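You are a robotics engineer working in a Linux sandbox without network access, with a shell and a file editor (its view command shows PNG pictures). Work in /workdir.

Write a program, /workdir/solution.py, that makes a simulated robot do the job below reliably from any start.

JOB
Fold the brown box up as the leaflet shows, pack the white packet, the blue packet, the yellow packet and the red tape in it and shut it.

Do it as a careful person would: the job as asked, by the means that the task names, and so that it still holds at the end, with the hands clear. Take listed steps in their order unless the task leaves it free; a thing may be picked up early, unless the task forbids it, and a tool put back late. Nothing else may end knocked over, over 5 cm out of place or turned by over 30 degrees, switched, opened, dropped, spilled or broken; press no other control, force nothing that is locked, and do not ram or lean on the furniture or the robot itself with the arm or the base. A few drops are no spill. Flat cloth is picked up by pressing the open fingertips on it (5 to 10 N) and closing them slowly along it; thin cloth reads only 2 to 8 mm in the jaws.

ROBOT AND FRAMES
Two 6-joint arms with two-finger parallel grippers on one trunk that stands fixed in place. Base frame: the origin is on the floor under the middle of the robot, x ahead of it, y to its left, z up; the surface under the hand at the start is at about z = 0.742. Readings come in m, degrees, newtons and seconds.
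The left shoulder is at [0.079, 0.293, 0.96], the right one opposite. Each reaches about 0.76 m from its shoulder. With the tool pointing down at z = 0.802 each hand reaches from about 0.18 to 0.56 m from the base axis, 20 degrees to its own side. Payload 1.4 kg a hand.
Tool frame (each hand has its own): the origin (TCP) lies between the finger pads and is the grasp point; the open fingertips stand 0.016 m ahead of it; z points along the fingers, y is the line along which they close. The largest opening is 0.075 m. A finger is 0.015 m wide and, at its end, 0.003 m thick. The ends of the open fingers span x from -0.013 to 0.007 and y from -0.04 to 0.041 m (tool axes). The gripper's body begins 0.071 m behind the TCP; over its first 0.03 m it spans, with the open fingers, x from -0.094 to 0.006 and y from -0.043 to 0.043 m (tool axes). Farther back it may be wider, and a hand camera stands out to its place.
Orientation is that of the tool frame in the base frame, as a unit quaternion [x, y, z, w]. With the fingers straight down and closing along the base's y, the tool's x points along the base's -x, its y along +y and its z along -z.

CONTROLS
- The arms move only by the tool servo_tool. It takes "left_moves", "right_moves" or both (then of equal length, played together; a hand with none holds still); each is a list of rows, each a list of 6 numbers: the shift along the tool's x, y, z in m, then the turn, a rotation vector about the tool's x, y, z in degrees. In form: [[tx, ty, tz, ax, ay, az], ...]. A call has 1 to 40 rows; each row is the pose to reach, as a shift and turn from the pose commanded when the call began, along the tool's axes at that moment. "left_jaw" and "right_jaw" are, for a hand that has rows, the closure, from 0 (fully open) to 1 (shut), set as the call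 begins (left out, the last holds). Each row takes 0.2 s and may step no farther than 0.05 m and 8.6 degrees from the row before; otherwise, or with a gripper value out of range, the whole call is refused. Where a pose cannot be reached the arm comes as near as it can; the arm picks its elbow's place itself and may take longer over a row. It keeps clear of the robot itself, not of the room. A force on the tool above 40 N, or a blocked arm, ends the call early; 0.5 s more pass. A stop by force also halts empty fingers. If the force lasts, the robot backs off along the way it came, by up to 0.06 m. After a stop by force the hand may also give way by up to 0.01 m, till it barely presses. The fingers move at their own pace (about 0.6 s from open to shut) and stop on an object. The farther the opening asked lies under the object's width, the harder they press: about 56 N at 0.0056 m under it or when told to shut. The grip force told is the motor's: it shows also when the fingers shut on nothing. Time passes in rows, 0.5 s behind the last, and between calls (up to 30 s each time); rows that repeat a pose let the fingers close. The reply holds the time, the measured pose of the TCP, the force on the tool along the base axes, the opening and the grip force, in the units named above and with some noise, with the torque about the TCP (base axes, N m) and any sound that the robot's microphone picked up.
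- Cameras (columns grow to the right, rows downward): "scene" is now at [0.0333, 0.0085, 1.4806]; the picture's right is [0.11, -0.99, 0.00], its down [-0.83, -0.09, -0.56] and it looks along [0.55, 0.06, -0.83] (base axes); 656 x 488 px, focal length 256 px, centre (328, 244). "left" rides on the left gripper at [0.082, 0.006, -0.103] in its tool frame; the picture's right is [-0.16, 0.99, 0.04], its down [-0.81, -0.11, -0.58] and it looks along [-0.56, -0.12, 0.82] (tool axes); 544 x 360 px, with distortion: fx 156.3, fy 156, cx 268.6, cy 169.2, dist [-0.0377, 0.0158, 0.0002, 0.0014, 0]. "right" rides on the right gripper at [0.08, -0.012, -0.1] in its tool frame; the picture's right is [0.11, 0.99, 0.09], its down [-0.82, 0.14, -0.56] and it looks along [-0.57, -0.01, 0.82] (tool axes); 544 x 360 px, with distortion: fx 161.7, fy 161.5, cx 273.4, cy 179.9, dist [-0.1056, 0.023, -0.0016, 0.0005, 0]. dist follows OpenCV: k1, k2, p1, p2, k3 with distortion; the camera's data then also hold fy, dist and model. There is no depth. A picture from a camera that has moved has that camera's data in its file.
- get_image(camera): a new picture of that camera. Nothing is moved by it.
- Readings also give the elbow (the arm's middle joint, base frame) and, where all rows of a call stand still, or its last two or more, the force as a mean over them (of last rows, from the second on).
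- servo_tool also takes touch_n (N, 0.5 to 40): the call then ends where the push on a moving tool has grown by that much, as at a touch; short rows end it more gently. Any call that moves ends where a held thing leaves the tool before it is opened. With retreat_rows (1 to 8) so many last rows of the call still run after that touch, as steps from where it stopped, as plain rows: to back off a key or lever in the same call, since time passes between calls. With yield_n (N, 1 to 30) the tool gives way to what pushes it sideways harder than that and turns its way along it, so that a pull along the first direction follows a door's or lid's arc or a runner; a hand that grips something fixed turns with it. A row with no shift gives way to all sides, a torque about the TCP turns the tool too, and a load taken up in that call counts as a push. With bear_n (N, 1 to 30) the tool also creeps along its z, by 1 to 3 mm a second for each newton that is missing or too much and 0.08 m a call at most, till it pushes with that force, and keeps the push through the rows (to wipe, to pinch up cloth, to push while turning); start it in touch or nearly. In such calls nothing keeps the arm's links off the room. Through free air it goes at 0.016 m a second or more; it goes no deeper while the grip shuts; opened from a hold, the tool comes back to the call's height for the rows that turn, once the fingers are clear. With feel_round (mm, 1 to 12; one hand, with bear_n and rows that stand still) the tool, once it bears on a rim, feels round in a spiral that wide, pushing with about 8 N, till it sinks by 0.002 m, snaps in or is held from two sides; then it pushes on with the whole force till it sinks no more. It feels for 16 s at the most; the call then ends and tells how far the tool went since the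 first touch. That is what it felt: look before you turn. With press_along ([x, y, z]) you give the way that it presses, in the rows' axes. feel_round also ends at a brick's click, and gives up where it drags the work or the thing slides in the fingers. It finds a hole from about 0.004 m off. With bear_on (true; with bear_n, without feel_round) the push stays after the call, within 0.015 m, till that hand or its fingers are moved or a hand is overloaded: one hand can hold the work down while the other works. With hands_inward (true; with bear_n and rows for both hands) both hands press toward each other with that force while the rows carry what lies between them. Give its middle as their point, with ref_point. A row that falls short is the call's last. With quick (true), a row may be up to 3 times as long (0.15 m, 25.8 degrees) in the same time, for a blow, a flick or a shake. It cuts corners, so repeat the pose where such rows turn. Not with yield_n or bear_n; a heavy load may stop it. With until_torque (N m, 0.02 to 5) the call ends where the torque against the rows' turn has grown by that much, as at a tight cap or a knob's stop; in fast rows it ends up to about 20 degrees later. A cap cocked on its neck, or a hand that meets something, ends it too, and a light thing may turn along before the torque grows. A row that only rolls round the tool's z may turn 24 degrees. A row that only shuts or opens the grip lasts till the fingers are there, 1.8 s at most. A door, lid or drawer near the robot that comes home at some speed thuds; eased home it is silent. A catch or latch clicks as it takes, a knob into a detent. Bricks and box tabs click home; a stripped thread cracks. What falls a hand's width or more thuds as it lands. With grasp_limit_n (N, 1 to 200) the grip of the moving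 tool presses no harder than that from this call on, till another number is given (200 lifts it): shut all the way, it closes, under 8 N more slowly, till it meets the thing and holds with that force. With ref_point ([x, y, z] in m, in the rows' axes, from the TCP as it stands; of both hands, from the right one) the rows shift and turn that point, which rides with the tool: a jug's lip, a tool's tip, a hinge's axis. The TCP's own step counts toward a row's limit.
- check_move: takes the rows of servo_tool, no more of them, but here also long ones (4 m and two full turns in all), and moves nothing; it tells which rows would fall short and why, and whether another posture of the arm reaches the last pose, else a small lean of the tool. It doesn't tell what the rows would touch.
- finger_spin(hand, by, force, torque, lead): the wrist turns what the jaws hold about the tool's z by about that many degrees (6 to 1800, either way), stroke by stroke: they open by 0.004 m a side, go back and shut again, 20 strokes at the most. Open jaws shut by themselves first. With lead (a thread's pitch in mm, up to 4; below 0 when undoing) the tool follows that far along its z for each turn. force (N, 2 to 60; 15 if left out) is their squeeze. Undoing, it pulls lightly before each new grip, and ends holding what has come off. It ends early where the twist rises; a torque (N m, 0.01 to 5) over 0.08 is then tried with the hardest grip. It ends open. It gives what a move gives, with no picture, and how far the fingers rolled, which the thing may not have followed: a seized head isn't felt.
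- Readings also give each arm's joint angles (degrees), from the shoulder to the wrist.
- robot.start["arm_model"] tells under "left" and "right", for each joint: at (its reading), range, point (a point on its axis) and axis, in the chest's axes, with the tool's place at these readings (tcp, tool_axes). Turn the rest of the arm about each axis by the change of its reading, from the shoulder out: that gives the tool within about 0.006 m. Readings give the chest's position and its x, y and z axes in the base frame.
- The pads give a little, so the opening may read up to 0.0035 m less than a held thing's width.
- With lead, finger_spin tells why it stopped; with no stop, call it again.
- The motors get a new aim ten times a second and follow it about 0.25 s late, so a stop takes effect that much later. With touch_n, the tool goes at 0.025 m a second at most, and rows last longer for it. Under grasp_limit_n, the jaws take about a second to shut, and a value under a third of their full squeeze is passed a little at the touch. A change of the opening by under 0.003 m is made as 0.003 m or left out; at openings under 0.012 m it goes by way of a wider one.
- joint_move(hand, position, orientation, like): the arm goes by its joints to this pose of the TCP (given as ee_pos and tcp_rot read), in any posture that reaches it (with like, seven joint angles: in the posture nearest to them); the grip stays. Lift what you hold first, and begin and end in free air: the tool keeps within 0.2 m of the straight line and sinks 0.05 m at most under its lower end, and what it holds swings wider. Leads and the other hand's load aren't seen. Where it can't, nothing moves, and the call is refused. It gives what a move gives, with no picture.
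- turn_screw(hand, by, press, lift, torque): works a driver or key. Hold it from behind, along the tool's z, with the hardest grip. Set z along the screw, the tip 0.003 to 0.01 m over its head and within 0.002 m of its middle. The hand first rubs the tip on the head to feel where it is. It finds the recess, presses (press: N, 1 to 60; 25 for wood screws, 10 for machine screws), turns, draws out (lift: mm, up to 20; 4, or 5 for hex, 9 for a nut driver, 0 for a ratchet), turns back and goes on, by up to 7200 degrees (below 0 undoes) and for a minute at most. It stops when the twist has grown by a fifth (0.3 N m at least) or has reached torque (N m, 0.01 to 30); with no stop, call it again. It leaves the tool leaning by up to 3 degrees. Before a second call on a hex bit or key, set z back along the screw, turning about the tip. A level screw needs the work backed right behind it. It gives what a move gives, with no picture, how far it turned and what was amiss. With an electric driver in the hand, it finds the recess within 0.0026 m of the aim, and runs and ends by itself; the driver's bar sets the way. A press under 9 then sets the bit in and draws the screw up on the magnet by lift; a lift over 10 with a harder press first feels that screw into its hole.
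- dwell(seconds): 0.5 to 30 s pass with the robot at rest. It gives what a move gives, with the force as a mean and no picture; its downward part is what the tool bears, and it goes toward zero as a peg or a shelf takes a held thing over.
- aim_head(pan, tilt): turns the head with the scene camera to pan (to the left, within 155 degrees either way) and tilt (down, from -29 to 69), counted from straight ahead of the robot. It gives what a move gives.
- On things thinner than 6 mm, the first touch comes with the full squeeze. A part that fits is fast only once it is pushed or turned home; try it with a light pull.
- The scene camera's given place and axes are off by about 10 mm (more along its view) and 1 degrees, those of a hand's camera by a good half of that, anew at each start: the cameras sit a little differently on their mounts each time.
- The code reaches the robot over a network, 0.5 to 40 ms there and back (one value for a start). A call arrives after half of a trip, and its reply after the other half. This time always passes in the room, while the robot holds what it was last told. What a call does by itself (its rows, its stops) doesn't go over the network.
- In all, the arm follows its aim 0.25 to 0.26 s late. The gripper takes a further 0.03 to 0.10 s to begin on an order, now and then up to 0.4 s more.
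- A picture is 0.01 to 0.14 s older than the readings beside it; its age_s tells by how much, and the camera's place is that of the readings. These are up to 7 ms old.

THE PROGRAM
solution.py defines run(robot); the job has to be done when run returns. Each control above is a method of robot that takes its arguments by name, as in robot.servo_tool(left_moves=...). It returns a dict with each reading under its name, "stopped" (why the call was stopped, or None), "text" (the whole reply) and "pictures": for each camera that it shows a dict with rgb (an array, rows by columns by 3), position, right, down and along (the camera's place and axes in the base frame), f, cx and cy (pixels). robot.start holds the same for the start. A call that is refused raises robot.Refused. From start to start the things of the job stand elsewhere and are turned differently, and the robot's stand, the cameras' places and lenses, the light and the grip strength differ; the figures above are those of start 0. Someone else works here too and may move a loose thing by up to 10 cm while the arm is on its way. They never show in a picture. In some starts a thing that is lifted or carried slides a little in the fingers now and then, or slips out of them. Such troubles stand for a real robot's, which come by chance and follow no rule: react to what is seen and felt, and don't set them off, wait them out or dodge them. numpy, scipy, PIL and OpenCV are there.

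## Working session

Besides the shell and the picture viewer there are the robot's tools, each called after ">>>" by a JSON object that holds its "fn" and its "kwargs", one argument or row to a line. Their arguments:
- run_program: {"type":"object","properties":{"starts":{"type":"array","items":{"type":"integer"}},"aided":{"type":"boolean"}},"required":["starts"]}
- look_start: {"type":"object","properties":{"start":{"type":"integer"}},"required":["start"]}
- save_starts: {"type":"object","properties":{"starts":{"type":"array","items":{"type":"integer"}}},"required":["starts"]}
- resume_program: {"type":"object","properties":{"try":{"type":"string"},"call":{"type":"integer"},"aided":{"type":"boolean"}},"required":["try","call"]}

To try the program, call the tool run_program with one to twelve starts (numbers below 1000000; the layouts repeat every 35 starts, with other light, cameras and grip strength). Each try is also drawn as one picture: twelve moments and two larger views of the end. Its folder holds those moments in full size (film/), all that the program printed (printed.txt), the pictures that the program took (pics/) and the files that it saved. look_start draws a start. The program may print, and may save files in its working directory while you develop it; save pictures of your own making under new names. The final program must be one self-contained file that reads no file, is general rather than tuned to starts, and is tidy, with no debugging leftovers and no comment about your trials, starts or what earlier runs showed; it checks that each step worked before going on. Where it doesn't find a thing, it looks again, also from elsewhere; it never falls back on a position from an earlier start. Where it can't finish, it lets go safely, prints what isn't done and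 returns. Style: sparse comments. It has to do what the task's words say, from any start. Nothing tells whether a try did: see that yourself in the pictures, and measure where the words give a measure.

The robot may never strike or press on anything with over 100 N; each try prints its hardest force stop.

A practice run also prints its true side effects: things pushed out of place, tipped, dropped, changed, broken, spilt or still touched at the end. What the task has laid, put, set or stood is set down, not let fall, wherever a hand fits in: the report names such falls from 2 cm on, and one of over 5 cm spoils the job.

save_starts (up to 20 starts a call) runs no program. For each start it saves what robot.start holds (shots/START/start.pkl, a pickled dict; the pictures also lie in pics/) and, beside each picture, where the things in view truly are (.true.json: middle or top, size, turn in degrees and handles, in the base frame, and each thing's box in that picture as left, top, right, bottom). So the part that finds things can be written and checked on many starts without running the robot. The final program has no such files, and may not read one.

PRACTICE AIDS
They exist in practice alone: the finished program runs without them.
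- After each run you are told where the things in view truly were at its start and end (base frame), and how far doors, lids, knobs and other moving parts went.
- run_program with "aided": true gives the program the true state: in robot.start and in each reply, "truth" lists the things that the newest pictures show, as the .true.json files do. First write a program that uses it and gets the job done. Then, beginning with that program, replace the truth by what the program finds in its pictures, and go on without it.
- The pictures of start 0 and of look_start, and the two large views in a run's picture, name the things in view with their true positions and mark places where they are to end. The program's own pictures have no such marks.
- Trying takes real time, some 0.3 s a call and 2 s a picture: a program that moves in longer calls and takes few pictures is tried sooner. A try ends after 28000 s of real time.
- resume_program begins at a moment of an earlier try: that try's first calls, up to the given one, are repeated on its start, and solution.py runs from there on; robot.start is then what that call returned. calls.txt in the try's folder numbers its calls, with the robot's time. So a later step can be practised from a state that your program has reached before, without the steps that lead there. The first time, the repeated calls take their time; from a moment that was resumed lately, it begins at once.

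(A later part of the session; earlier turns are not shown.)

>>> {"fn": "run_program", "kwargs": {
  "starts": [736,740,743,748,751,755,758,760,762,764,766,769]
}}

```text
start 736: the program ran to its end; ended at 1344 s after 659 calls; force stops 1, the hardest at 40 N; side effects: none; picture: runs/121_start736/film.png
truly, at the start (base frame, m): brown box middle [0.445, -0.046, 0.732], turned 166.0 degrees; white packet middle [0.323, 0.156, 0.741], turned 63.0 degrees; brown box inside top [0.444, -0.047, 0.733], turned 166.0 degrees; blue packet middle [0.55, 0.216, 0.741], turned 174.0 degrees; yellow packet middle [0.647, 0.23, 0.74], turned -1.0 degrees; red tape middle [0.444, 0.199, 0.74], turned 42.0 degrees; brown box right back ear middle [0.302, -0.136, 0.732], turned to 0.0 degrees (shut 90.0, open 0.0); brown box right side middle [0.331, -0.018, 0.732], turned to 0.0 degrees (shut 90.0, open 0.0); brown box right front ear middle [0.36, 0.101, 0.732], turned to -0.0 degrees (shut 90.0, open 0.0); brown box back wall middle [0.416, -0.164, 0.732], turned to -0.0 degrees (shut 90.0, open 0.0); large buffing wheel middle [0.27, 0.316, 0.737], turned -61.0 degrees; knurled nut middle [0.423, 0.333, 0.738], turned 130.0 degrees; brown box inner wall middle [0.487, 0.129, 0.732], turned to -0.0 degrees (shut 90.0, open 0.0); brown box right lid wing middle [0.283, -0.256, 0.732], turned to 0.0 degrees (shut 90.0, open 0.0); brown box wall top middle [0.481, 0.101, 0.732], turned to -0.0 degrees (shut 90.0, open 0.0); small buffing wheel middle [0.371, 0.394, 0.737], turned -57.0 degrees
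truly, at the end (base frame, m): brown box middle [0.41, -0.225, 0.732], turned 168.0 degrees; white packet middle [0.323, 0.156, 0.741], turned 63.0 degrees; brown box inside top [0.41, -0.227, 0.733], turned 168.0 degrees; blue packet middle [0.55, 0.216, 0.741], turned 174.0 degrees; yellow packet middle [0.647, 0.23, 0.74], turned -1.0 degrees; red tape middle [0.444, 0.199, 0.74], turned 42.0 degrees; polishing case middle [0.203, 0.587, 0.767], turned -92.0 degrees; brown box right lid wing middle [0.255, -0.44, 0.732], turned to 0.0 degrees (shut 90.0, open 0.0); brown box lid flap middle [0.337, -0.569, 0.732], turned to 0.0 degrees (shut 90.0, open 0.0); brown box lid middle [0.36, -0.459, 0.732], turned to -0.0 degrees (shut 90.0, open 0.0); white polish bar middle [0.386, 0.57, 0.742], turned -81.0 degrees; small buffing wheel middle [0.371, 0.394, 0.737], turned -57.0 degrees; large buffing wheel middle [0.27, 0.316, 0.737], turned -61.0 degrees; green polish bar middle [0.391, 0.629, 0.742], turned -93.0 degrees; oil bottle middle [0.438, 0.445, 0.768], turned -35.0 degrees; brown polish bar middle [0.432, 0.525, 0.742], turned -63.0 degrees
truly, parts that move: brown box right back ear turns from 90 (shut) to 0 (open) degrees: 0 at the start, -17.9 to 151.9 on the way, 89.4 at the end; brown box right side turns from 90 (shut) to 0 (open) degrees: 0 at the start, 0 to 144.1 on the way, 90.4 at the end; brown box right front ear turns from 90 (shut) to 0 (open) degrees: -0 at the start, -17.6 to 149.9 on the way, 89.6 at the end; brown box back wall turns from 90 (shut) to 0 (open) degrees: -0 at the start, -0.2 to 0.8 on the way, 0 at the end; brown box inner wall turns from 90 (shut) to 0 (open) degrees: -0 at the start, -4.2 to 111.8 on the way, 98.3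 at the end; brown box right lid wing turns from 90 (shut) to 0 (open) degrees: 0 at the start, 0 to 0 on the way, 0 at the end; brown box wall top turns from 90 (shut) to 0 (open) degrees: -0 at the start, -0 to 98.6 on the way, 80.8 at the end; brown box lid turns from 90 (shut) to 0 (open) degrees: 0 at the start, -0.1 to 0.2 on the way, -0 at the end
Not done: fold its walls, fold its lid, pack it, shut it (the front wall doesn't lock).

start 740: the program ran to its end; ended at 1520 s after 708 calls; force stops 0; side effects: none; picture: runs/121_start740/film.png
truly, at the start (base frame, m): brown box middle [0.421, -0.077, 0.745], turned 163.0 degrees; white packet middle [0.515, 0.177, 0.754], turned 179.0 degrees; brown box inside top [0.42, -0.079, 0.746], turned 163.0 degrees; blue packet middle [0.367, 0.182, 0.754], turned -46.0 degrees; yellow packet middle [0.616, 0.233, 0.753], turned 89.0 degrees; red tape middle [0.442, 0.253, 0.753], turned -165.0 degrees; brown box right side middle [0.309, -0.043, 0.745], turned to 0.0 degrees (shut 90.0, open 0.0); brown box right back ear middle [0.273, -0.16, 0.745], turned to 0.0 degrees (shut 90.0, open 0.0); brown box right front ear middle [0.344, 0.074, 0.745], turned to -0.0 degrees (shut 90.0, open 0.0); brown box inner wall middle [0.473, 0.094, 0.745], turned to -0.0 degrees (shut 90.0, open 0.0); brown box wall top middle [0.465, 0.067, 0.745], turned to -0.0 degrees (shut 90.0, open 0.0); large buffing wheel middle [0.293, 0.37, 0.75], turned -107.0 degrees; knurled nut middle [0.425, 0.366, 0.751], turned 128.0 degrees; brown box back wall middle [0.385, -0.194, 0.745], turned to -0.0 degrees (shut 90.0, open 0.0); brown box front wall middle [0.456, 0.04, 0.745], turned to -0.0 degrees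 (shut 90.0, open 0.0); small buffing wheel middle [0.36, 0.387, 0.75], turned -89.0 degrees
truly, at the end (base frame, m): brown box middle [0.41, -0.013, 0.745], turned 176.0 degrees; polishing case middle [0.26, 0.623, 0.78], turned -89.0 degrees; medium buffing wheel middle [0.219, 0.392, 0.75], turned -52.0 degrees; large buffing wheel middle [0.293, 0.37, 0.75], turned -107.0 degrees; small buffing wheel middle [0.36, 0.387, 0.75], turned -89.0 degrees; brown polish bar middle [0.429, 0.534, 0.755], turned -73.0 degrees; white polish bar middle [0.436, 0.609, 0.755], turned -87.0 degrees; oil bottle middle [0.489, 0.484, 0.781], turned -69.0 degrees; green polish bar middle [0.425, 0.677, 0.755], turned -79.0 degrees; knurled nut middle [0.425, 0.366, 0.751], turned 128.0 degrees; battery cell middle [0.405, -0.832, 0.782], turned 91.0 degrees; battery cell middle [0.318, -0.878, 0.782], turned 91.0 degrees
truly, parts that move: brown box right side turns from 90 (shut) to 0 (open) degrees: 0 at the start, 0 to 147 on the way, 90 at the end; brown box right back ear turns from 90 (shut) to 0 (open) degrees: 0 at the start, -24.9 to 157.9 on the way, 89.5 at the end; brown box right front ear turns from 90 (shut) to 0 (open) degrees: -0 at the start, -24.6 to 149 on the way, 89.6 at the end; brown box inner wall turns from 90 (shut) to 0 (open) degrees: -0 at the start, -1.3 to 108.1 on the way, 84.8 at the end; brown box wall top turns from 90 (shut) to 0 (open) degrees: -0 at the start, -0.1 to 97.9 on the way, 94.4 at the end; brown box back wall turns from 90 (shut) to 0 (open) degrees: -0 at the start, -0.6 to 90.6 on the way, 87.7 at the end; brown box front wall turns from 90 (shut) to 0 (open) degrees: -0 at the start, -0.6 to 91 on the way, 89.5 at the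 end; brown box right lid wing turns from 90 (shut) to 0 (open) degrees: 0 at the start, 0 to 161 on the way, 94.5 at the end

start 743: the program ran to its end; ended at 1471 s after 713 calls; force stops 1, the hardest at 40 N; side effects: none; picture: runs/121_start743/film.png
truly, at the start (base frame, m): brown box middle [0.487, -0.079, 0.742], turned 177.0 degrees; white packet middle [0.372, 0.233, 0.751], turned -66.0 degrees; brown box inside top [0.487, -0.08, 0.743], turned 177.0 degrees; blue packet middle [0.368, 0.155, 0.751], turned -19.0 degrees; yellow packet middle [0.555, 0.274, 0.75], turned 45.0 degrees; red tape middle [0.577, 0.193, 0.75], turned -51.0 degrees; polishing case middle [0.305, 0.602, 0.777], turned -90.0 degrees; brown box right side middle [0.37, -0.072, 0.742], turned to 0.0 degrees (shut 90.0, open 0.0); brown box right back ear middle [0.364, -0.193, 0.742], turned to 0.0 degrees (shut 90.0, open 0.0); brown box right front ear middle [0.378, 0.05, 0.742], turned to -0.0 degrees (shut 90.0, open 0.0); green polish bar middle [0.48, 0.642, 0.752], turned -93.0 degrees; brown box back wall middle [0.48, -0.201, 0.742], turned to -0.0 degrees (shut 90.0, open 0.0); oil bottle middle [0.449, 0.413, 0.778], turned -90.0 degrees; white polish bar middle [0.504, 0.584, 0.752], turned -73.0 degrees; brown box front wall middle [0.495, 0.043, 0.742], turned to -0.0 degrees (shut 90.0, open 0.0); large buffing wheel middle [0.311, 0.354, 0.747], turned -104.0 degrees
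truly, at the end (base frame, m): brown box middle [0.426, -0.004, 0.742], turned 177.0 degrees; polishing case middle [0.305, 0.602, 0.777], turned -90.0 degrees; medium buffing wheel middle [0.211, 0.359, 0.747], turned -81.0 degrees; large buffing wheel middle [0.311, 0.354, 0.747], turned -104.0 degrees; oil bottle middle [0.449, 0.413, 0.778], turned -90.0 degrees; small buffing wheel middle [0.4, 0.339, 0.747], turned -53.0 degrees; green polish bar middle [0.48, 0.642, 0.752], turned -93.0 degrees; white polish bar middle [0.504, 0.584, 0.752], turned -73.0 degrees; brown polish bar middle [0.519, 0.472, 0.752], turned -114.0 degrees; knurled nut middle [0.518, 0.396, 0.748], turned 133.0 degrees
truly, parts that move: brown box right side turns from 90 (shut) to 0 (open) degrees: 0 at the start, 0 to 143.1 on the way, 90 at the end; brown box right back ear turns from 90 (shut) to 0 (open) degrees: 0 at the start, -15 to 153.2 on the way, 89.5 at the end; brown box right front ear turns from 90 (shut) to 0 (open) degrees: -0 at the start, -14.7 to 149.9 on the way, 89.6 at the end; brown box back wall turns from 90 (shut) to 0 (open) degrees: -0 at the start, -0.2 to 90.5 on the way, 87.7 at the end; brown box front wall turns from 90 (shut) to 0 (open) degrees: -0 at the start, -0.6 to 90.8 on the way, 89.5 at the end; brown box wall top turns from 90 (shut) to 0 (open) degrees: -0 at the start, -0.2 to 98.1 on the way, 94.4 at the end; brown box right lid wing turns from 90 (shut) to 0 (open) degrees: 0 at the start, 0 to 164.5 on the way, 96.3 at the end; brown box inner wall turns from 90 (shut) to 0 (open) degrees: 0 at the start, 0 to 109.1 on the way, 84.8 at the end

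start 748: the program ran to its end; ended at 1620 s after 813 calls; force stops 1, the hardest at 40 N; side effects: none; picture: runs/121_start748/film.png
truly, at the start (base frame, m): brown box middle [0.384, -0.126, 0.743], turned 151.0 degrees; white packet middle [0.514, 0.119, 0.752], turned -22.0 degrees; brown box inside top [0.383, -0.128, 0.744], turned 151.0 degrees; blue packet middle [0.305, 0.274, 0.752], turned 91.0 degrees; yellow packet middle [0.329, 0.147, 0.751], turned 64.0 degrees; red tape middle [0.433, 0.222, 0.751], turned 38.0 degrees; brown box right side middle [0.282, -0.07, 0.743], turned to 0.0 degrees (shut 90.0, open 0.0); brown box right back ear middle [0.223, -0.177, 0.743], turned to 0.0 degrees (shut 90.0, open 0.0); brown box right front ear middle [0.341, 0.038, 0.743], turned to -0.0 degrees (shut 90.0, open 0.0); brown box back wall middle [0.326, -0.233, 0.743], turned to -0.0 degrees (shut 90.0, open 0.0); brown box front wall middle [0.443, -0.019, 0.743], turned to -0.0 degrees (shut 90.0, open 0.0); small buffing wheel middle [0.399, 0.346, 0.748], turned -96.0 degrees; brown box wall top middle [0.457, 0.006, 0.743], turned to -0.0 degrees (shut 90.0, open 0.0); large buffing wheel middle [0.256, 0.352, 0.748], turned -91.0 degrees; brown box left side middle [0.487, -0.182, 0.743], turned to 0.0 degrees (shut 90.0, open 0.0); brown box inner wall middle [0.471, 0.031, 0.743], turned to -0.0 degrees (shut 90.0, open 0.0)
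truly, at the end (base frame, m): brown box middle [0.405, -0.021, 0.743], turned 172.0 degrees; polishing case middle [0.247, 0.59, 0.778], turned -91.0 degrees; large buffing wheel middle [0.256, 0.352, 0.748], turned -91.0 degrees; knurled nut middle [0.395, 0.416, 0.749], turned 54.0 degrees; white polish bar middle [0.421, 0.569, 0.753], turned -89.0 degrees; brown polish bar middle [0.438, 0.506, 0.753], turned -100.0 degrees; oil bottle middle [0.457, 0.439, 0.779], turned -89.0 degrees; green polish bar middle [0.438, 0.643, 0.753], turned -123.0 degrees; small buffing wheel middle [0.399, 0.346, 0.748], turned -96.0 degrees; battery cell middle [0.329, -0.87, 0.78], turned 89.0 degrees
truly, parts that move: brown box right side turns from 90 (shut) to 0 (open) degrees: 0 at the start, 0 to 144.3 on the way, 89.9 at the end; brown box right back ear turns from 90 (shut) to 0 (open) degrees: 0 at the start, -18.4 to 153 on the way, 89.5 at the end; brown box right front ear turns from 90 (shut) to 0 (open) degrees: -0 at the start, -18.1 to 150.6 on the way, 89.6 at the end; brown box back wall turns from 90 (shut) to 0 (open) degrees: -0 at the start, -0.6 to 90.5 on the way, 87.7 at the end; brown box front wall turns from 90 (shut) to 0 (open) degrees: -0 at the start, -0.5 to 91.7 on the way, 89.5 at the end; brown box wall top turns from 90 (shut) to 0 (open) degrees: -0 at the start, -0 to 98.2 on the way, 93.7 at the end; brown box left side turns from 90 (shut) to 0 (open) degrees: 0 at the start, 0 to 147.7 on the way, 89.6 at the end; brown box inner wall turns from 90 (shut) to 0 (open) degrees: -0 at the start, -1.2 to 110.4 on the way, 85.7 at the end

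start 751: the program ran to its end; ended at 1739 s after 784 calls; force stops 2, the hardest at 40 N; side effects: none; picture: runs/121_start751/film.png
truly, at the start (base frame, m): brown box middle [0.315, -0.138, 0.736], turned 146.0 degrees; white packet middle [0.426, 0.205, 0.746], turned -108.0 degrees; brown box inside top [0.314, -0.14, 0.738], turned 146.0 degrees; blue packet middle [0.469, 0.127, 0.745], turned -112.0 degrees; yellow packet middle [0.369, 0.112, 0.745], turned 29.0 degrees; red tape middle [0.547, 0.008, 0.744], turned 51.0 degrees; brown box right front ear middle [0.287, 0.029, 0.736], turned to -0.0 degrees (shut 90.0, open 0.0); brown box inner wall middle [0.416, 0.01, 0.736], turned to 0.0 degrees (shut 90.0, open 0.0); brown box right side middle [0.218, -0.072, 0.736], turned to 0.0 degrees (shut 90.0, open 0.0); brown box back wall middle [0.246, -0.239, 0.736], turned to -0.0 degrees (shut 90.0, open 0.0); brown box wall top middle [0.4, -0.014, 0.736], turned to -0.0 degrees (shut 90.0, open 0.0); brown box left side middle [0.411, -0.204, 0.736], turned to 0.0 degrees (shut 90.0, open 0.0); brown box front wall middle [0.384, -0.037, 0.736], turned to -0.0 degrees (shut 90.0, open 0.0); brown box right back ear middle [0.149, -0.173, 0.736], turned to 0.0 degrees (shut 90.0, open 0.0); brown box left back ear middle [0.343, -0.305, 0.736], turned to 0.0 degrees (shut 90.0, open 0.0); large buffing wheel middle [0.475, 0.294, 0.742], turned -151.0 degrees
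truly, at the end (base frame, m): brown box middle [0.417, 0.073, 0.736], turned 165.0 degrees; white packet middle [0.232, -0.092, 0.746], turned 111.0 degrees; brown box inside top [0.416, 0.071, 0.738], turned 165.0 degrees; blue packet middle [0.638, -0.066, 0.745], turned 171.0 degrees; yellow packet middle [0.448, 0.042, 0.748], turned 90.0 degrees; red tape middle [0.373, 0.056, 0.747], turned 95.0 degrees; medium buffing wheel middle [0.418, 0.386, 0.742], turned -97.0 degrees; box leaflet middle [0.516, -0.335, 0.868], turned -128.0 degrees; brown box lid flap middle [0.357, -0.146, 0.918], turned to 59.4 degrees (shut 90.0, open 0.0); large buffing wheel middle [0.475, 0.294, 0.742], turned -151.0 degrees
truly, parts that move: brown box right front ear turns from 90 (shut) to 0 (open) degrees: -0 at the start, -27 to 150.4 on the way, 89.6 at the end; brown box inner wall turns from 90 (shut) to 0 (open) degrees: 0 at the start, 0 to 107.5 on the way, 85.2 at the end; brown box right side turns from 90 (shut) to 0 (open) degrees: 0 at the start, 0 to 147.7 on the way, 89.9 at the end; brown box back wall turns from 90 (shut) to 0 (open) degrees: -0 at the start, -0.2 to 7.2 on the way, 3.5 at the end; brown box wall top turns from 90 (shut) to 0 (open) degrees: -0 at the start, -0.2 to 98.1 on the way, 94 at the end; brown box left side turns from 90 (shut) to 0 (open) degrees: 0 at the start, 0 to 145.6 on the way, 89.7 at the end; brown box front wall turns from 90 (shut) to 0 (open) degrees: -0 at the start, -0.1 to 90.5 on the way, 89.5 at the end; brown box right back ear turns from 90 (shut) to 0 (open) degrees: 0 at the start, -27.3 to 158.6 on the way, 94.9 at the end
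Not done: fold its lid, pack it, shut it (no hand gets at the flap).

start 755: the program ran to its end; ended at 1940 s after 900 calls; force stops 1, the hardest at 40 N; side effects: none; picture: runs/121_start755/film.png
truly, at the start (base frame, m): brown box middle [0.367, -0.163, 0.737], turned 169.0 degrees; white packet middle [0.31, 0.205, 0.747], turned -81.0 degrees; brown box inside top [0.367, -0.165, 0.739], turned 169.0 degrees; blue packet middle [0.28, 0.097, 0.746], turned -81.0 degrees; yellow packet middle [0.41, 0.111, 0.746], turned 25.0 degrees; red tape middle [0.614, 0.103, 0.745], turned -145.0 degrees; brown box right side middle [0.252, -0.141, 0.737], turned to 0.0 degrees (shut 90.0, open 0.0); brown box front wall middle [0.39, -0.043, 0.737], turned to -0.0 degrees (shut 90.0, open 0.0); brown box right front ear middle [0.275, -0.021, 0.737], turned to -0.0 degrees (shut 90.0, open 0.0); knurled nut middle [0.389, 0.246, 0.743], turned 66.0 degrees; brown box wall top middle [0.396, -0.015, 0.737], turned to -0.0 degrees (shut 90.0, open 0.0); small buffing wheel middle [0.319, 0.282, 0.743], turned -93.0 degrees; oil bottle middle [0.43, 0.318, 0.774], turned -107.0 degrees; brown box inner wall middle [0.401, 0.013, 0.737], turned to 0.0 degrees (shut 90.0, open 0.0); large buffing wheel middle [0.239, 0.285, 0.743], turned -93.0 degrees; brown box left side middle [0.482, -0.186, 0.737], turned to 0.0 degrees (shut 90.0, open 0.0)
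truly, at the end (base frame, m): brown box middle [0.44, -0.002, 0.737], turned 179.0 degrees; polishing case middle [0.235, 0.541, 0.773], turned -97.0 degrees; white polish bar middle [0.432, 0.517, 0.748], turned -89.0 degrees; large buffing wheel middle [0.239, 0.285, 0.743], turned -93.0 degrees; brown polish bar middle [0.426, 0.429, 0.748], turned -104.0 degrees; small buffing wheel middle [0.319, 0.282, 0.743], turned -93.0 degrees; green polish bar middle [0.462, 0.59, 0.748], turned -44.0 degrees; wax tin middle [0.424, 0.689, 0.749], turned -79.0 degrees; oil bottle middle [0.43, 0.318, 0.774], turned -107.0 degrees; knurled nut middle [0.389, 0.246, 0.743], turned 66.0 degrees
truly, parts that move: brown box right side turns from 90 (shut) to 0 (open) degrees: 0 at the start, 0 to 144.3 on the way, 89.7 at the end; brown box front wall turns from 90 (shut) to 0 (open) degrees: -0 at the start, -0.1 to 91.5 on the way, 89.5 at the end; brown box right front ear turns from 90 (shut) to 0 (open) degrees: -0 at the start, -17.9 to 146.8 on the way, 89.6 at the end; brown box wall top turns from 90 (shut) to 0 (open) degrees: -0 at the start, -1 to 98 on the way, 93.7 at the end; brown box inner wall turns from 90 (shut) to 0 (open) degrees: 0 at the start, 0 to 110.1 on the way, 85.5 at the end; brown box left side turns from 90 (shut) to 0 (open) degrees: 0 at the start, 0 to 146.9 on the way, 89.6 at the end; brown box left front ear turns from 90 (shut) to 0 (open) degrees: -0 at the start, -24.9 to 152.3 on the way, 89.6 at the end; brown box back wall turns from 90 (shut) to 0 (open) degrees: -0 at the start, -0.3 to 90.5 on the way, 87.7 at the end

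start 758: the program ran to its end; ended at 1799 s after 839 calls; force stops 2, the hardest at 40 N; side effects: none; picture: runs/121_start758/film.png
truly, at the start (base frame, m): brown box middle [0.367, -0.153, 0.746], turned -175.0 degrees; white packet middle [0.596, 0.111, 0.756], turned -4.0 degrees; brown box inside top [0.367, -0.155, 0.748], turned -175.0 degrees; blue packet middle [0.346, 0.144, 0.755], turned 177.0 degrees; yellow packet middle [0.556, 0.225, 0.755], turned -113.0 degrees; red tape middle [0.447, 0.11, 0.754], turned -127.0 degrees; brown box right side middle [0.25, -0.163, 0.746], turned to 0.0 degrees (shut 90.0, open 0.0); brown box right front ear middle [0.239, -0.041, 0.746], turned to -0.0 degrees (shut 90.0, open 0.0); brown box front wall middle [0.356, -0.031, 0.746], turned to -0.0 degrees (shut 90.0, open 0.0); brown box wall top middle [0.354, -0.002, 0.746], turned to -0.0 degrees (shut 90.0, open 0.0); brown box right back ear middle [0.261, -0.284, 0.746], turned to 0.0 degrees (shut 90.0, open 0.0); brown box back wall middle [0.377, -0.275, 0.746], turned to -0.0 degrees (shut 90.0, open 0.0); brown box inner wall middle [0.351, 0.026, 0.746], turned to 0.0 degrees (shut 90.0, open 0.0); small buffing wheel middle [0.29, 0.288, 0.752], turned -67.0 degrees; brown box left side middle [0.483, -0.143, 0.746], turned to 0.0 degrees (shut 90.0, open 0.0); brown box left front ear middle [0.473, -0.021, 0.746], turned to -0.0 degrees (shut 90.0, open 0.0)
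truly, at the end (base frame, m): brown box middle [0.411, -0.057, 0.746], turned -177.0 degrees; polishing case middle [0.173, 0.536, 0.782], turned -86.0 degrees; white polish bar middle [0.349, 0.529, 0.757], turned -84.0 degrees; brown polish bar middle [0.355, 0.443, 0.757], turned -51.0 degrees; green polish bar middle [0.387, 0.601, 0.757], turned -87.0 degrees; oil bottle middle [0.393, 0.378, 0.783], turned -79.0 degrees; large buffing wheel middle [0.203, 0.3, 0.752], turned -86.0 degrees; wax tin middle [0.325, 0.736, 0.758], turned -54.0 degrees; small buffing wheel middle [0.29, 0.288, 0.752], turned -67.0 degrees; knurled nut middle [0.365, 0.322, 0.752], turned 98.0 degrees; polishing kit leaflet middle [0.571, 0.561, 0.878], turned -86.0 degrees
truly, parts that move: brown box right side turns from 90 (shut) to 0 (open) degrees: 0 at the start, 0 to 146.4 on the way, 89.7 at the end; brown box right front ear turns from 90 (shut) to 0 (open) degrees: -0 at the start, -22.8 to 151.6 on the way, 89.6 at the end; brown box front wall turns from 90 (shut) to 0 (open) degrees: -0 at the start, -0.4 to 91.6 on the way, 89.5 at the end; brown box wall top turns from 90 (shut) to 0 (open) degrees: -0 at the start, -0.5 to 98.1 on the way, 93.4 at the end; brown box right back ear turns from 90 (shut) to 0 (open) degrees: 0 at the start, -23.1 to 155.9 on the way, 89.5 at the end; brown box back wall turns from 90 (shut) to 0 (open) degrees: -0 at the start, -0.7 to 90.5 on the way, 87.7 at the end; brown box inner wall turns from 90 (shut) to 0 (open) degrees: 0 at the start, 0 to 112.1 on the way, 86.3 at the end; brown box left side turns from 90 (shut) to 0 (open) degrees: 0 at the start, 0 to 139.8 on the way, 89.6 at the end

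start 760: the program ran to its end; ended at 1984 s after 911 calls; force stops 1, the hardest at 40 N; side effects: none; picture: runs/121_start760/film.png
truly, at the start (base frame, m): brown box middle [0.406, -0.119, 0.735], turned -171.0 degrees; white packet middle [0.518, 0.197, 0.744], turned -28.0 degrees; brown box inside top [0.406, -0.121, 0.736], turned -171.0 degrees; blue packet middle [0.587, 0.148, 0.744], turned -125.0 degrees; yellow packet middle [0.407, 0.198, 0.743], turned -170.0 degrees; red tape middle [0.337, 0.162, 0.743], turned -164.0 degrees; brown box right side middle [0.29, -0.139, 0.735], turned to 0.0 degrees (shut 90.0, open 0.0); brown box right front ear middle [0.27, -0.018, 0.735], turned to -0.0 degrees (shut 90.0, open 0.0); brown box front wall middle [0.385, 0.001, 0.735], turned to -0.0 degrees (shut 90.0, open 0.0); brown box wall top middle [0.381, 0.03, 0.735], turned to -0.0 degrees (shut 90.0, open 0.0); small buffing wheel middle [0.335, 0.326, 0.74], turned -80.0 degrees; large buffing wheel middle [0.263, 0.337, 0.74], turned -122.0 degrees; brown box right back ear middle [0.31, -0.259, 0.735], turned to 0.0 degrees (shut 90.0, open 0.0); brown box inner wall middle [0.376, 0.058, 0.735], turned to 0.0 degrees (shut 90.0, open 0.0); brown box back wall middle [0.426, -0.24, 0.735], turned to -0.0 degrees (shut 90.0, open 0.0); oil bottle middle [0.38, 0.396, 0.771], turned -124.0 degrees
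truly, at the end (base frame, m): brown box middle [0.422, -0.015, 0.735], turned -179.0 degrees; polishing case middle [0.221, 0.586, 0.77], turned -88.0 degrees; oil bottle middle [0.38, 0.396, 0.771], turned -124.0 degrees; large buffing wheel middle [0.263, 0.337, 0.74], turned -122.0 degrees; white polish bar middle [0.396, 0.59, 0.745], turned -82.0 degrees; brown polish bar middle [0.429, 0.519, 0.745], turned -96.0 degrees; small buffing wheel middle [0.335, 0.326, 0.74], turned -80.0 degrees; knurled nut middle [0.458, 0.383, 0.741], turned 137.0 degrees
truly, parts that move: brown box right side turns from 90 (shut) to 0 (open) degrees: 0 at the start, 0 to 149.2 on the way, 90 at the end; brown box right front ear turns from 90 (shut) to 0 (open) degrees: -0 at the start, -30.8 to 151.9 on the way, 89.6 at the end; brown box front wall turns from 90 (shut) to 0 (open) degrees: -0 at the start, -0.4 to 90.5 on the way, 89.5 at the end; brown box wall top turns from 90 (shut) to 0 (open) degrees: -0 at the start, -0 to 98.2 on the way, 94.4 at the end; brown box right back ear turns from 90 (shut) to 0 (open) degrees: 0 at the start, -31.2 to 157.7 on the way, 89.5 at the end; brown box inner wall turns from 90 (shut) to 0 (open) degrees: 0 at the start, -0.4 to 108.4 on the way, 84.8 at the end; brown box back wall turns from 90 (shut) to 0 (open) degrees: -0 at the start, -0.5 to 90.5 on the way, 87.7 at the end; brown box right lid wing turns from 90 (shut) to 0 (open) degrees: 0 at the start, 0 to 157.3 on the way, 92.2 at the end

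start 762: the program ran to its end; ended at 1473 s after 722 calls; force stops 1, the hardest at 40 N; side effects: none; picture: runs/121_start762/film.png
truly, at the start (base frame, m): brown box middle [0.485, -0.175, 0.748], turned -177.0 degrees; white packet middle [0.521, 0.155, 0.758], turned 177.0 degrees; brown box inside top [0.485, -0.176, 0.75], turned -177.0 degrees; blue packet middle [0.349, 0.194, 0.757], turned 2.0 degrees; yellow packet middle [0.672, 0.119, 0.757], turned 52.0 degrees; red tape middle [0.336, 0.126, 0.756], turned -28.0 degrees; brown box right front ear middle [0.363, -0.057, 0.748], turned to -0.0 degrees (shut 90.0, open 0.0); brown box right side middle [0.368, -0.18, 0.748], turned to 0.0 degrees (shut 90.0, open 0.0); brown box front wall middle [0.48, -0.052, 0.748], turned to -0.0 degrees (shut 90.0, open 0.0); brown box wall top middle [0.479, -0.024, 0.748], turned to -0.0 degrees (shut 90.0, open 0.0); brown box inner wall middle [0.477, 0.005, 0.748], turned to 0.0 degrees (shut 90.0, open 0.0); small buffing wheel middle [0.346, 0.265, 0.754], turned -84.0 degrees; large buffing wheel middle [0.271, 0.296, 0.754], turned -77.0 degrees; medium buffing wheel middle [0.177, 0.269, 0.754], turned -86.0 degrees; brown box right back ear middle [0.374, -0.301, 0.748], turned to 0.0 degrees (shut 90.0, open 0.0); knurled nut middle [0.459, 0.259, 0.754], turned 85.0 degrees
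truly, at the end (base frame, m): brown box middle [0.427, -0.04, 0.748], turned 174.0 degrees; polishing case middle [0.247, 0.537, 0.784], turned -91.0 degrees; white polish bar middle [0.413, 0.496, 0.759], turned -67.0 degrees; large buffing wheel middle [0.271, 0.296, 0.754], turned -77.0 degrees; green polish bar middle [0.442, 0.558, 0.759], turned -86.0 degrees; medium buffing wheel middle [0.177, 0.269, 0.754], turned -86.0 degrees; oil bottle middle [0.439, 0.336, 0.785], turned -46.0 degrees; brown polish bar middle [0.485, 0.449, 0.759], turned -52.0 degrees; small buffing wheel middle [0.346, 0.265, 0.754], turned -84.0 degrees; knurled nut middle [0.459, 0.259, 0.754], turned 85.0 degrees
truly, parts that move: brown box right front ear turns from 90 (shut) to 0 (open) degrees: -0 at the start, -17.3 to 151.4 on the way, 89.6 at the end; brown box right side turns from 90 (shut) to 0 (open) degrees: 0 at the start, 0 to 144 on the way, 89.9 at the end; brown box front wall turns from 90 (shut) to 0 (open) degrees: -0 at the start, -1 to 90.6 on the way, 89.5 at the end; brown box wall top turns from 90 (shut) to 0 (open) degrees: -0 at the start, -0 to 97.9 on the way, 93.9 at the end; brown box inner wall turns from 90 (shut) to 0 (open) degrees: 0 at the start, 0 to 110.8 on the way, 85.3 at the end; brown box right back ear turns from 90 (shut) to 0 (open) degrees: 0 at the start, -17.6 to 154.3 on the way, 89.5 at the end; brown box left front ear turns from 90 (shut) to 0 (open) degrees: -0 at the start, -59.5 to 153.7 on the way, 89.6 at the end; brown box back wall turns from 90 (shut) to 0 (open) degrees: -0 at the start, -0.2 to 90.5 on the way, 87.7 at the end

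start 764: the program ran to its end; ended at 1701 s after 813 calls; force stops 1, the hardest at 40 N; side effects: none; picture: runs/121_start764/film.png
truly, at the start (base frame, m): brown box middle [0.525, -0.228, 0.735], turned 160.0 degrees; white packet middle [0.458, 0.078, 0.744], turned -85.0 degrees; brown box inside top [0.524, -0.229, 0.736], turned 160.0 degrees; blue packet middle [0.414, 0.005, 0.744], turned 2.0 degrees; yellow packet middle [0.748, 0.073, 0.743], turned 3.0 degrees; red tape middle [0.532, 0.077, 0.743], turned -22.0 degrees; brown box right side middle [0.415, -0.187, 0.735], turned to 0.0 degrees (shut 90.0, open 0.0); polishing case middle [0.316, 0.473, 0.77], turned -85.0 degrees; brown box right front ear middle [0.457, -0.072, 0.735], turned to -0.0 degrees (shut 90.0, open 0.0); brown box right back ear middle [0.373, -0.302, 0.735], turned to 0.0 degrees (shut 90.0, open 0.0); brown box front wall middle [0.567, -0.113, 0.735], turned to -0.0 degrees (shut 90.0, open 0.0); brown box back wall middle [0.483, -0.342, 0.735], turned to -0.0 degrees (shut 90.0, open 0.0); brown box wall top middle [0.577, -0.086, 0.735], turned to -0.0 degrees (shut 90.0, open 0.0); medium buffing wheel middle [0.287, 0.237, 0.74], turned -76.0 degrees; white polish bar middle [0.492, 0.471, 0.745], turned -83.0 degrees; brown box inner wall middle [0.587, -0.059, 0.735], turned to -0.0 degrees (shut 90.0, open 0.0)
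truly, at the end (base frame, m): brown box middle [0.481, -0.061, 0.735], turned 176.0 degrees; polishing case middle [0.316, 0.473, 0.77], turned -85.0 degrees; white polish bar middle [0.492, 0.471, 0.745], turned -83.0 degrees; medium buffing wheel middle [0.287, 0.237, 0.74], turned -76.0 degrees; wax tin middle [0.501, 0.613, 0.746], turned -93.0 degrees; brown polish bar middle [0.513, 0.418, 0.745], turned -84.0 degrees; green polish bar middle [0.534, 0.535, 0.745], turned -68.0 degrees; large buffing wheel middle [0.365, 0.23, 0.74], turned -86.0 degrees
truly, parts that move: brown box right side turns from 90 (shut) to 0 (open) degrees: 0 at the start, 0 to 145.4 on the way, 89.9 at the end; brown box right front ear turns from 90 (shut) to 0 (open) degrees: -0 at the start, -20.7 to 155.5 on the way, 89.6 at the end; brown box right back ear turns from 90 (shut) to 0 (open) degrees: 0 at the start, -21 to 157 on the way, 89.5 at the end; brown box front wall turns from 90 (shut) to 0 (open) degrees: -0 at the start, -0.1 to 91.7 on the way, 89.5 at the end; brown box back wall turns from 90 (shut) to 0 (open) degrees: -0 at the start, -0.3 to 90.5 on the way, 87.7 at the end; brown box wall top turns from 90 (shut) to 0 (open) degrees: -0 at the start, -0.1 to 98.2 on the way, 93.8 at the end; brown box inner wall turns from 90 (shut) to 0 (open) degrees: -0 at the start, -1 to 111.5 on the way, 85.4 at the end; brown box right lid wing turns from 90 (shut) to 0 (open) degrees: 0 at the start, -0.1 to 163.5 on the way, 96 at the end

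start 766: the program ran to its end; ended at 1673 s after 802 calls; force stops 2, the hardest at 40 N; side effects: none; picture: runs/121_start766/film.png
truly, at the start (base frame, m): brown box middle [0.369, -0.142, 0.739], turned 179.0 degrees; white packet middle [0.291, 0.138, 0.748], turned 76.0 degrees; brown box inside top [0.369, -0.144, 0.74], turned 179.0 degrees; blue packet middle [0.643, 0.164, 0.748], turned -36.0 degrees; yellow packet middle [0.46, 0.133, 0.747], turned 175.0 degrees; red tape middle [0.373, 0.184, 0.747], turned -1.0 degrees; brown box right side middle [0.252, -0.14, 0.739], turned to 0.0 degrees (shut 90.0, open 0.0); brown box front wall middle [0.372, -0.02, 0.739], turned to -0.0 degrees (shut 90.0, open 0.0); brown box right front ear middle [0.255, -0.017, 0.739], turned to -0.0 degrees (shut 90.0, open 0.0); brown box wall top middle [0.372, 0.009, 0.739], turned to -0.0 degrees (shut 90.0, open 0.0); brown box inner wall middle [0.373, 0.038, 0.739], turned to 0.0 degrees (shut 90.0, open 0.0); brown box back wall middle [0.367, -0.264, 0.739], turned to -0.0 degrees (shut 90.0, open 0.0); brown box right back ear middle [0.25, -0.262, 0.739], turned to 0.0 degrees (shut 90.0, open 0.0); brown box left side middle [0.487, -0.144, 0.739], turned to 0.0 degrees (shut 90.0, open 0.0); brown box left front ear middle [0.489, -0.021, 0.739], turned to -0.0 degrees (shut 90.0, open 0.0); brown box left back ear middle [0.484, -0.266, 0.739], turned to 0.0 degrees (shut 90.0, open 0.0)
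truly, at the end (base frame, m): brown box inside top [0.39, -0.004, 0.74], turned 170.0 degrees; polishing case middle [0.266, 0.56, 0.774], turned -94.0 degrees; medium buffing wheel middle [0.178, 0.329, 0.744], turned -94.0 degrees; large buffing wheel middle [0.273, 0.307, 0.744], turned -81.0 degrees; white polish bar middle [0.439, 0.529, 0.749], turned -92.0 degrees; oil bottle middle [0.451, 0.361, 0.775], turned -153.0 degrees; green polish bar middle [0.45, 0.653, 0.749], turned -64.0 degrees; brown polish bar middle [0.487, 0.453, 0.749], turned -46.0 degrees; small buffing wheel middle [0.4, 0.292, 0.744], turned -64.0 degrees; wax tin middle [0.438, 0.72, 0.75], turned -76.0 degrees; knurled nut middle [0.473, 0.304, 0.745], turned 144.0 degrees
truly, parts that move: brown box right side turns from 90 (shut) to 0 (open) degrees: 0 at the start, 0 to 149 on the way, 89.8 at the end; brown box front wall turns from 90 (shut) to 0 (open) degrees: -0 at the start, -0.2 to 90.7 on the way, 89.5 at the end; brown box right front ear turns from 90 (shut) to 0 (open) degrees: -0 at the start, -30.1 to 154.2 on the way, 89.6 at the end; brown box wall top turns from 90 (shut) to 0 (open) degrees: -0 at the start, -0.2 to 98 on the way, 94.4 at the end; brown box inner wall turns from 90 (shut) to 0 (open) degrees: 0 at the start, -0.3 to 110.1 on the way, 84.9 at the end; brown box back wall turns from 90 (shut) to 0 (open) degrees: -0 at the start, -0.7 to 90.5 on the way, 87.7 at the end; brown box right back ear turns from 90 (shut) to 0 (open) degrees: 0 at the start, -30.6 to 149.8 on the way, 89.5 at the end; brown box left side turns from 90 (shut) to 0 (open) degrees: 0 at the start, 0 to 149.3 on the way, 89.7 at the end

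start 769: the program ran to its end; ended at 1577 s after 783 calls; force stops 0; side effects: none; picture: runs/121_start769/film.png
truly, at the start (base frame, m): brown box middle [0.373, -0.134, 0.738], turned 179.0 degrees; white packet middle [0.369, 0.163, 0.748], turned 170.0 degrees; brown box inside top [0.373, -0.136, 0.74], turned 179.0 degrees; blue packet middle [0.424, 0.237, 0.747], turned -49.0 degrees; yellow packet middle [0.476, 0.137, 0.747], turned 73.0 degrees; red tape middle [0.653, 0.141, 0.746], turned -86.0 degrees; brown box right side middle [0.256, -0.131, 0.738], turned to 0.0 degrees (shut 90.0, open 0.0); large buffing wheel middle [0.302, 0.337, 0.744], turned -87.0 degrees; small buffing wheel middle [0.382, 0.329, 0.744], turned -117.0 degrees; brown box right front ear middle [0.259, -0.009, 0.738], turned to -0.0 degrees (shut 90.0, open 0.0); medium buffing wheel middle [0.197, 0.337, 0.744], turned -75.0 degrees; brown box right back ear middle [0.253, -0.253, 0.738], turned to 0.0 degrees (shut 90.0, open 0.0); brown box inner wall middle [0.378, 0.045, 0.738], turned to 0.0 degrees (shut 90.0, open 0.0); brown box front wall middle [0.376, -0.012, 0.738], turned to -0.0 degrees (shut 90.0, open 0.0); brown box wall top middle [0.377, 0.017, 0.738], turned to -0.0 degrees (shut 90.0, open 0.0); oil bottle middle [0.467, 0.408, 0.775], turned -75.0 degrees
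truly, at the end (base frame, m): brown box middle [0.409, -0.007, 0.738], turned 169.0 degrees; polishing case middle [0.298, 0.594, 0.774], turned -102.0 degrees; medium buffing wheel middle [0.197, 0.337, 0.744], turned -75.0 degrees; large buffing wheel middle [0.302, 0.337, 0.744], turned -87.0 degrees; small buffing wheel middle [0.382, 0.329, 0.744], turned -117.0 degrees; oil bottle middle [0.467, 0.408, 0.775], turned -75.0 degrees; brown polish bar middle [0.468, 0.475, 0.749], turned -103.0 degrees; white polish bar middle [0.522, 0.514, 0.749], turned -103.0 degrees; green polish bar middle [0.495, 0.648, 0.749], turned -105.0 degrees; battery cell middle [0.263, -0.877, 0.775], turned 84.0 degrees; knurled nut middle [0.51, 0.366, 0.744], turned 31.0 degrees; battery cell middle [0.307, -0.882, 0.775], turned 84.0 degrees
truly, parts that move: brown box right side turns from 90 (shut) to 0 (open) degrees: 0 at the start, 0 to 144.4 on the way, 89.7 at the end; brown box right front ear turns from 90 (shut) to 0 (open) degrees: -0 at the start, -18.2 to 155.2 on the way, 89.6 at the end; brown box right back ear turns from 90 (shut) to 0 (open) degrees: 0 at the start, -18.5 to 156.2 on the way, 89.5 at the end; brown box inner wall turns from 90 (shut) to 0 (open) degrees: 0 at the start, 0 to 110 on the way, 85.1 at the end; brown box front wall turns from 90 (shut) to 0 (open) degrees: -0 at the start, -0.4 to 90.7 on the way, 89.5 at the end; brown box wall top turns from 90 (shut) to 0 (open) degrees: -0 at the start, -0.1 to 98.1 on the way, 94.2 at the end; brown box back wall turns from 90 (shut) to 0 (open) degrees: -0 at the start, -0.5 to 90.5 on the way, 87.7 at the end; brown box right lid wing turns from 90 (shut) to 0 (open) degrees: 0 at the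 start, 0 to 161.4 on the way, 94.8 at the end
```

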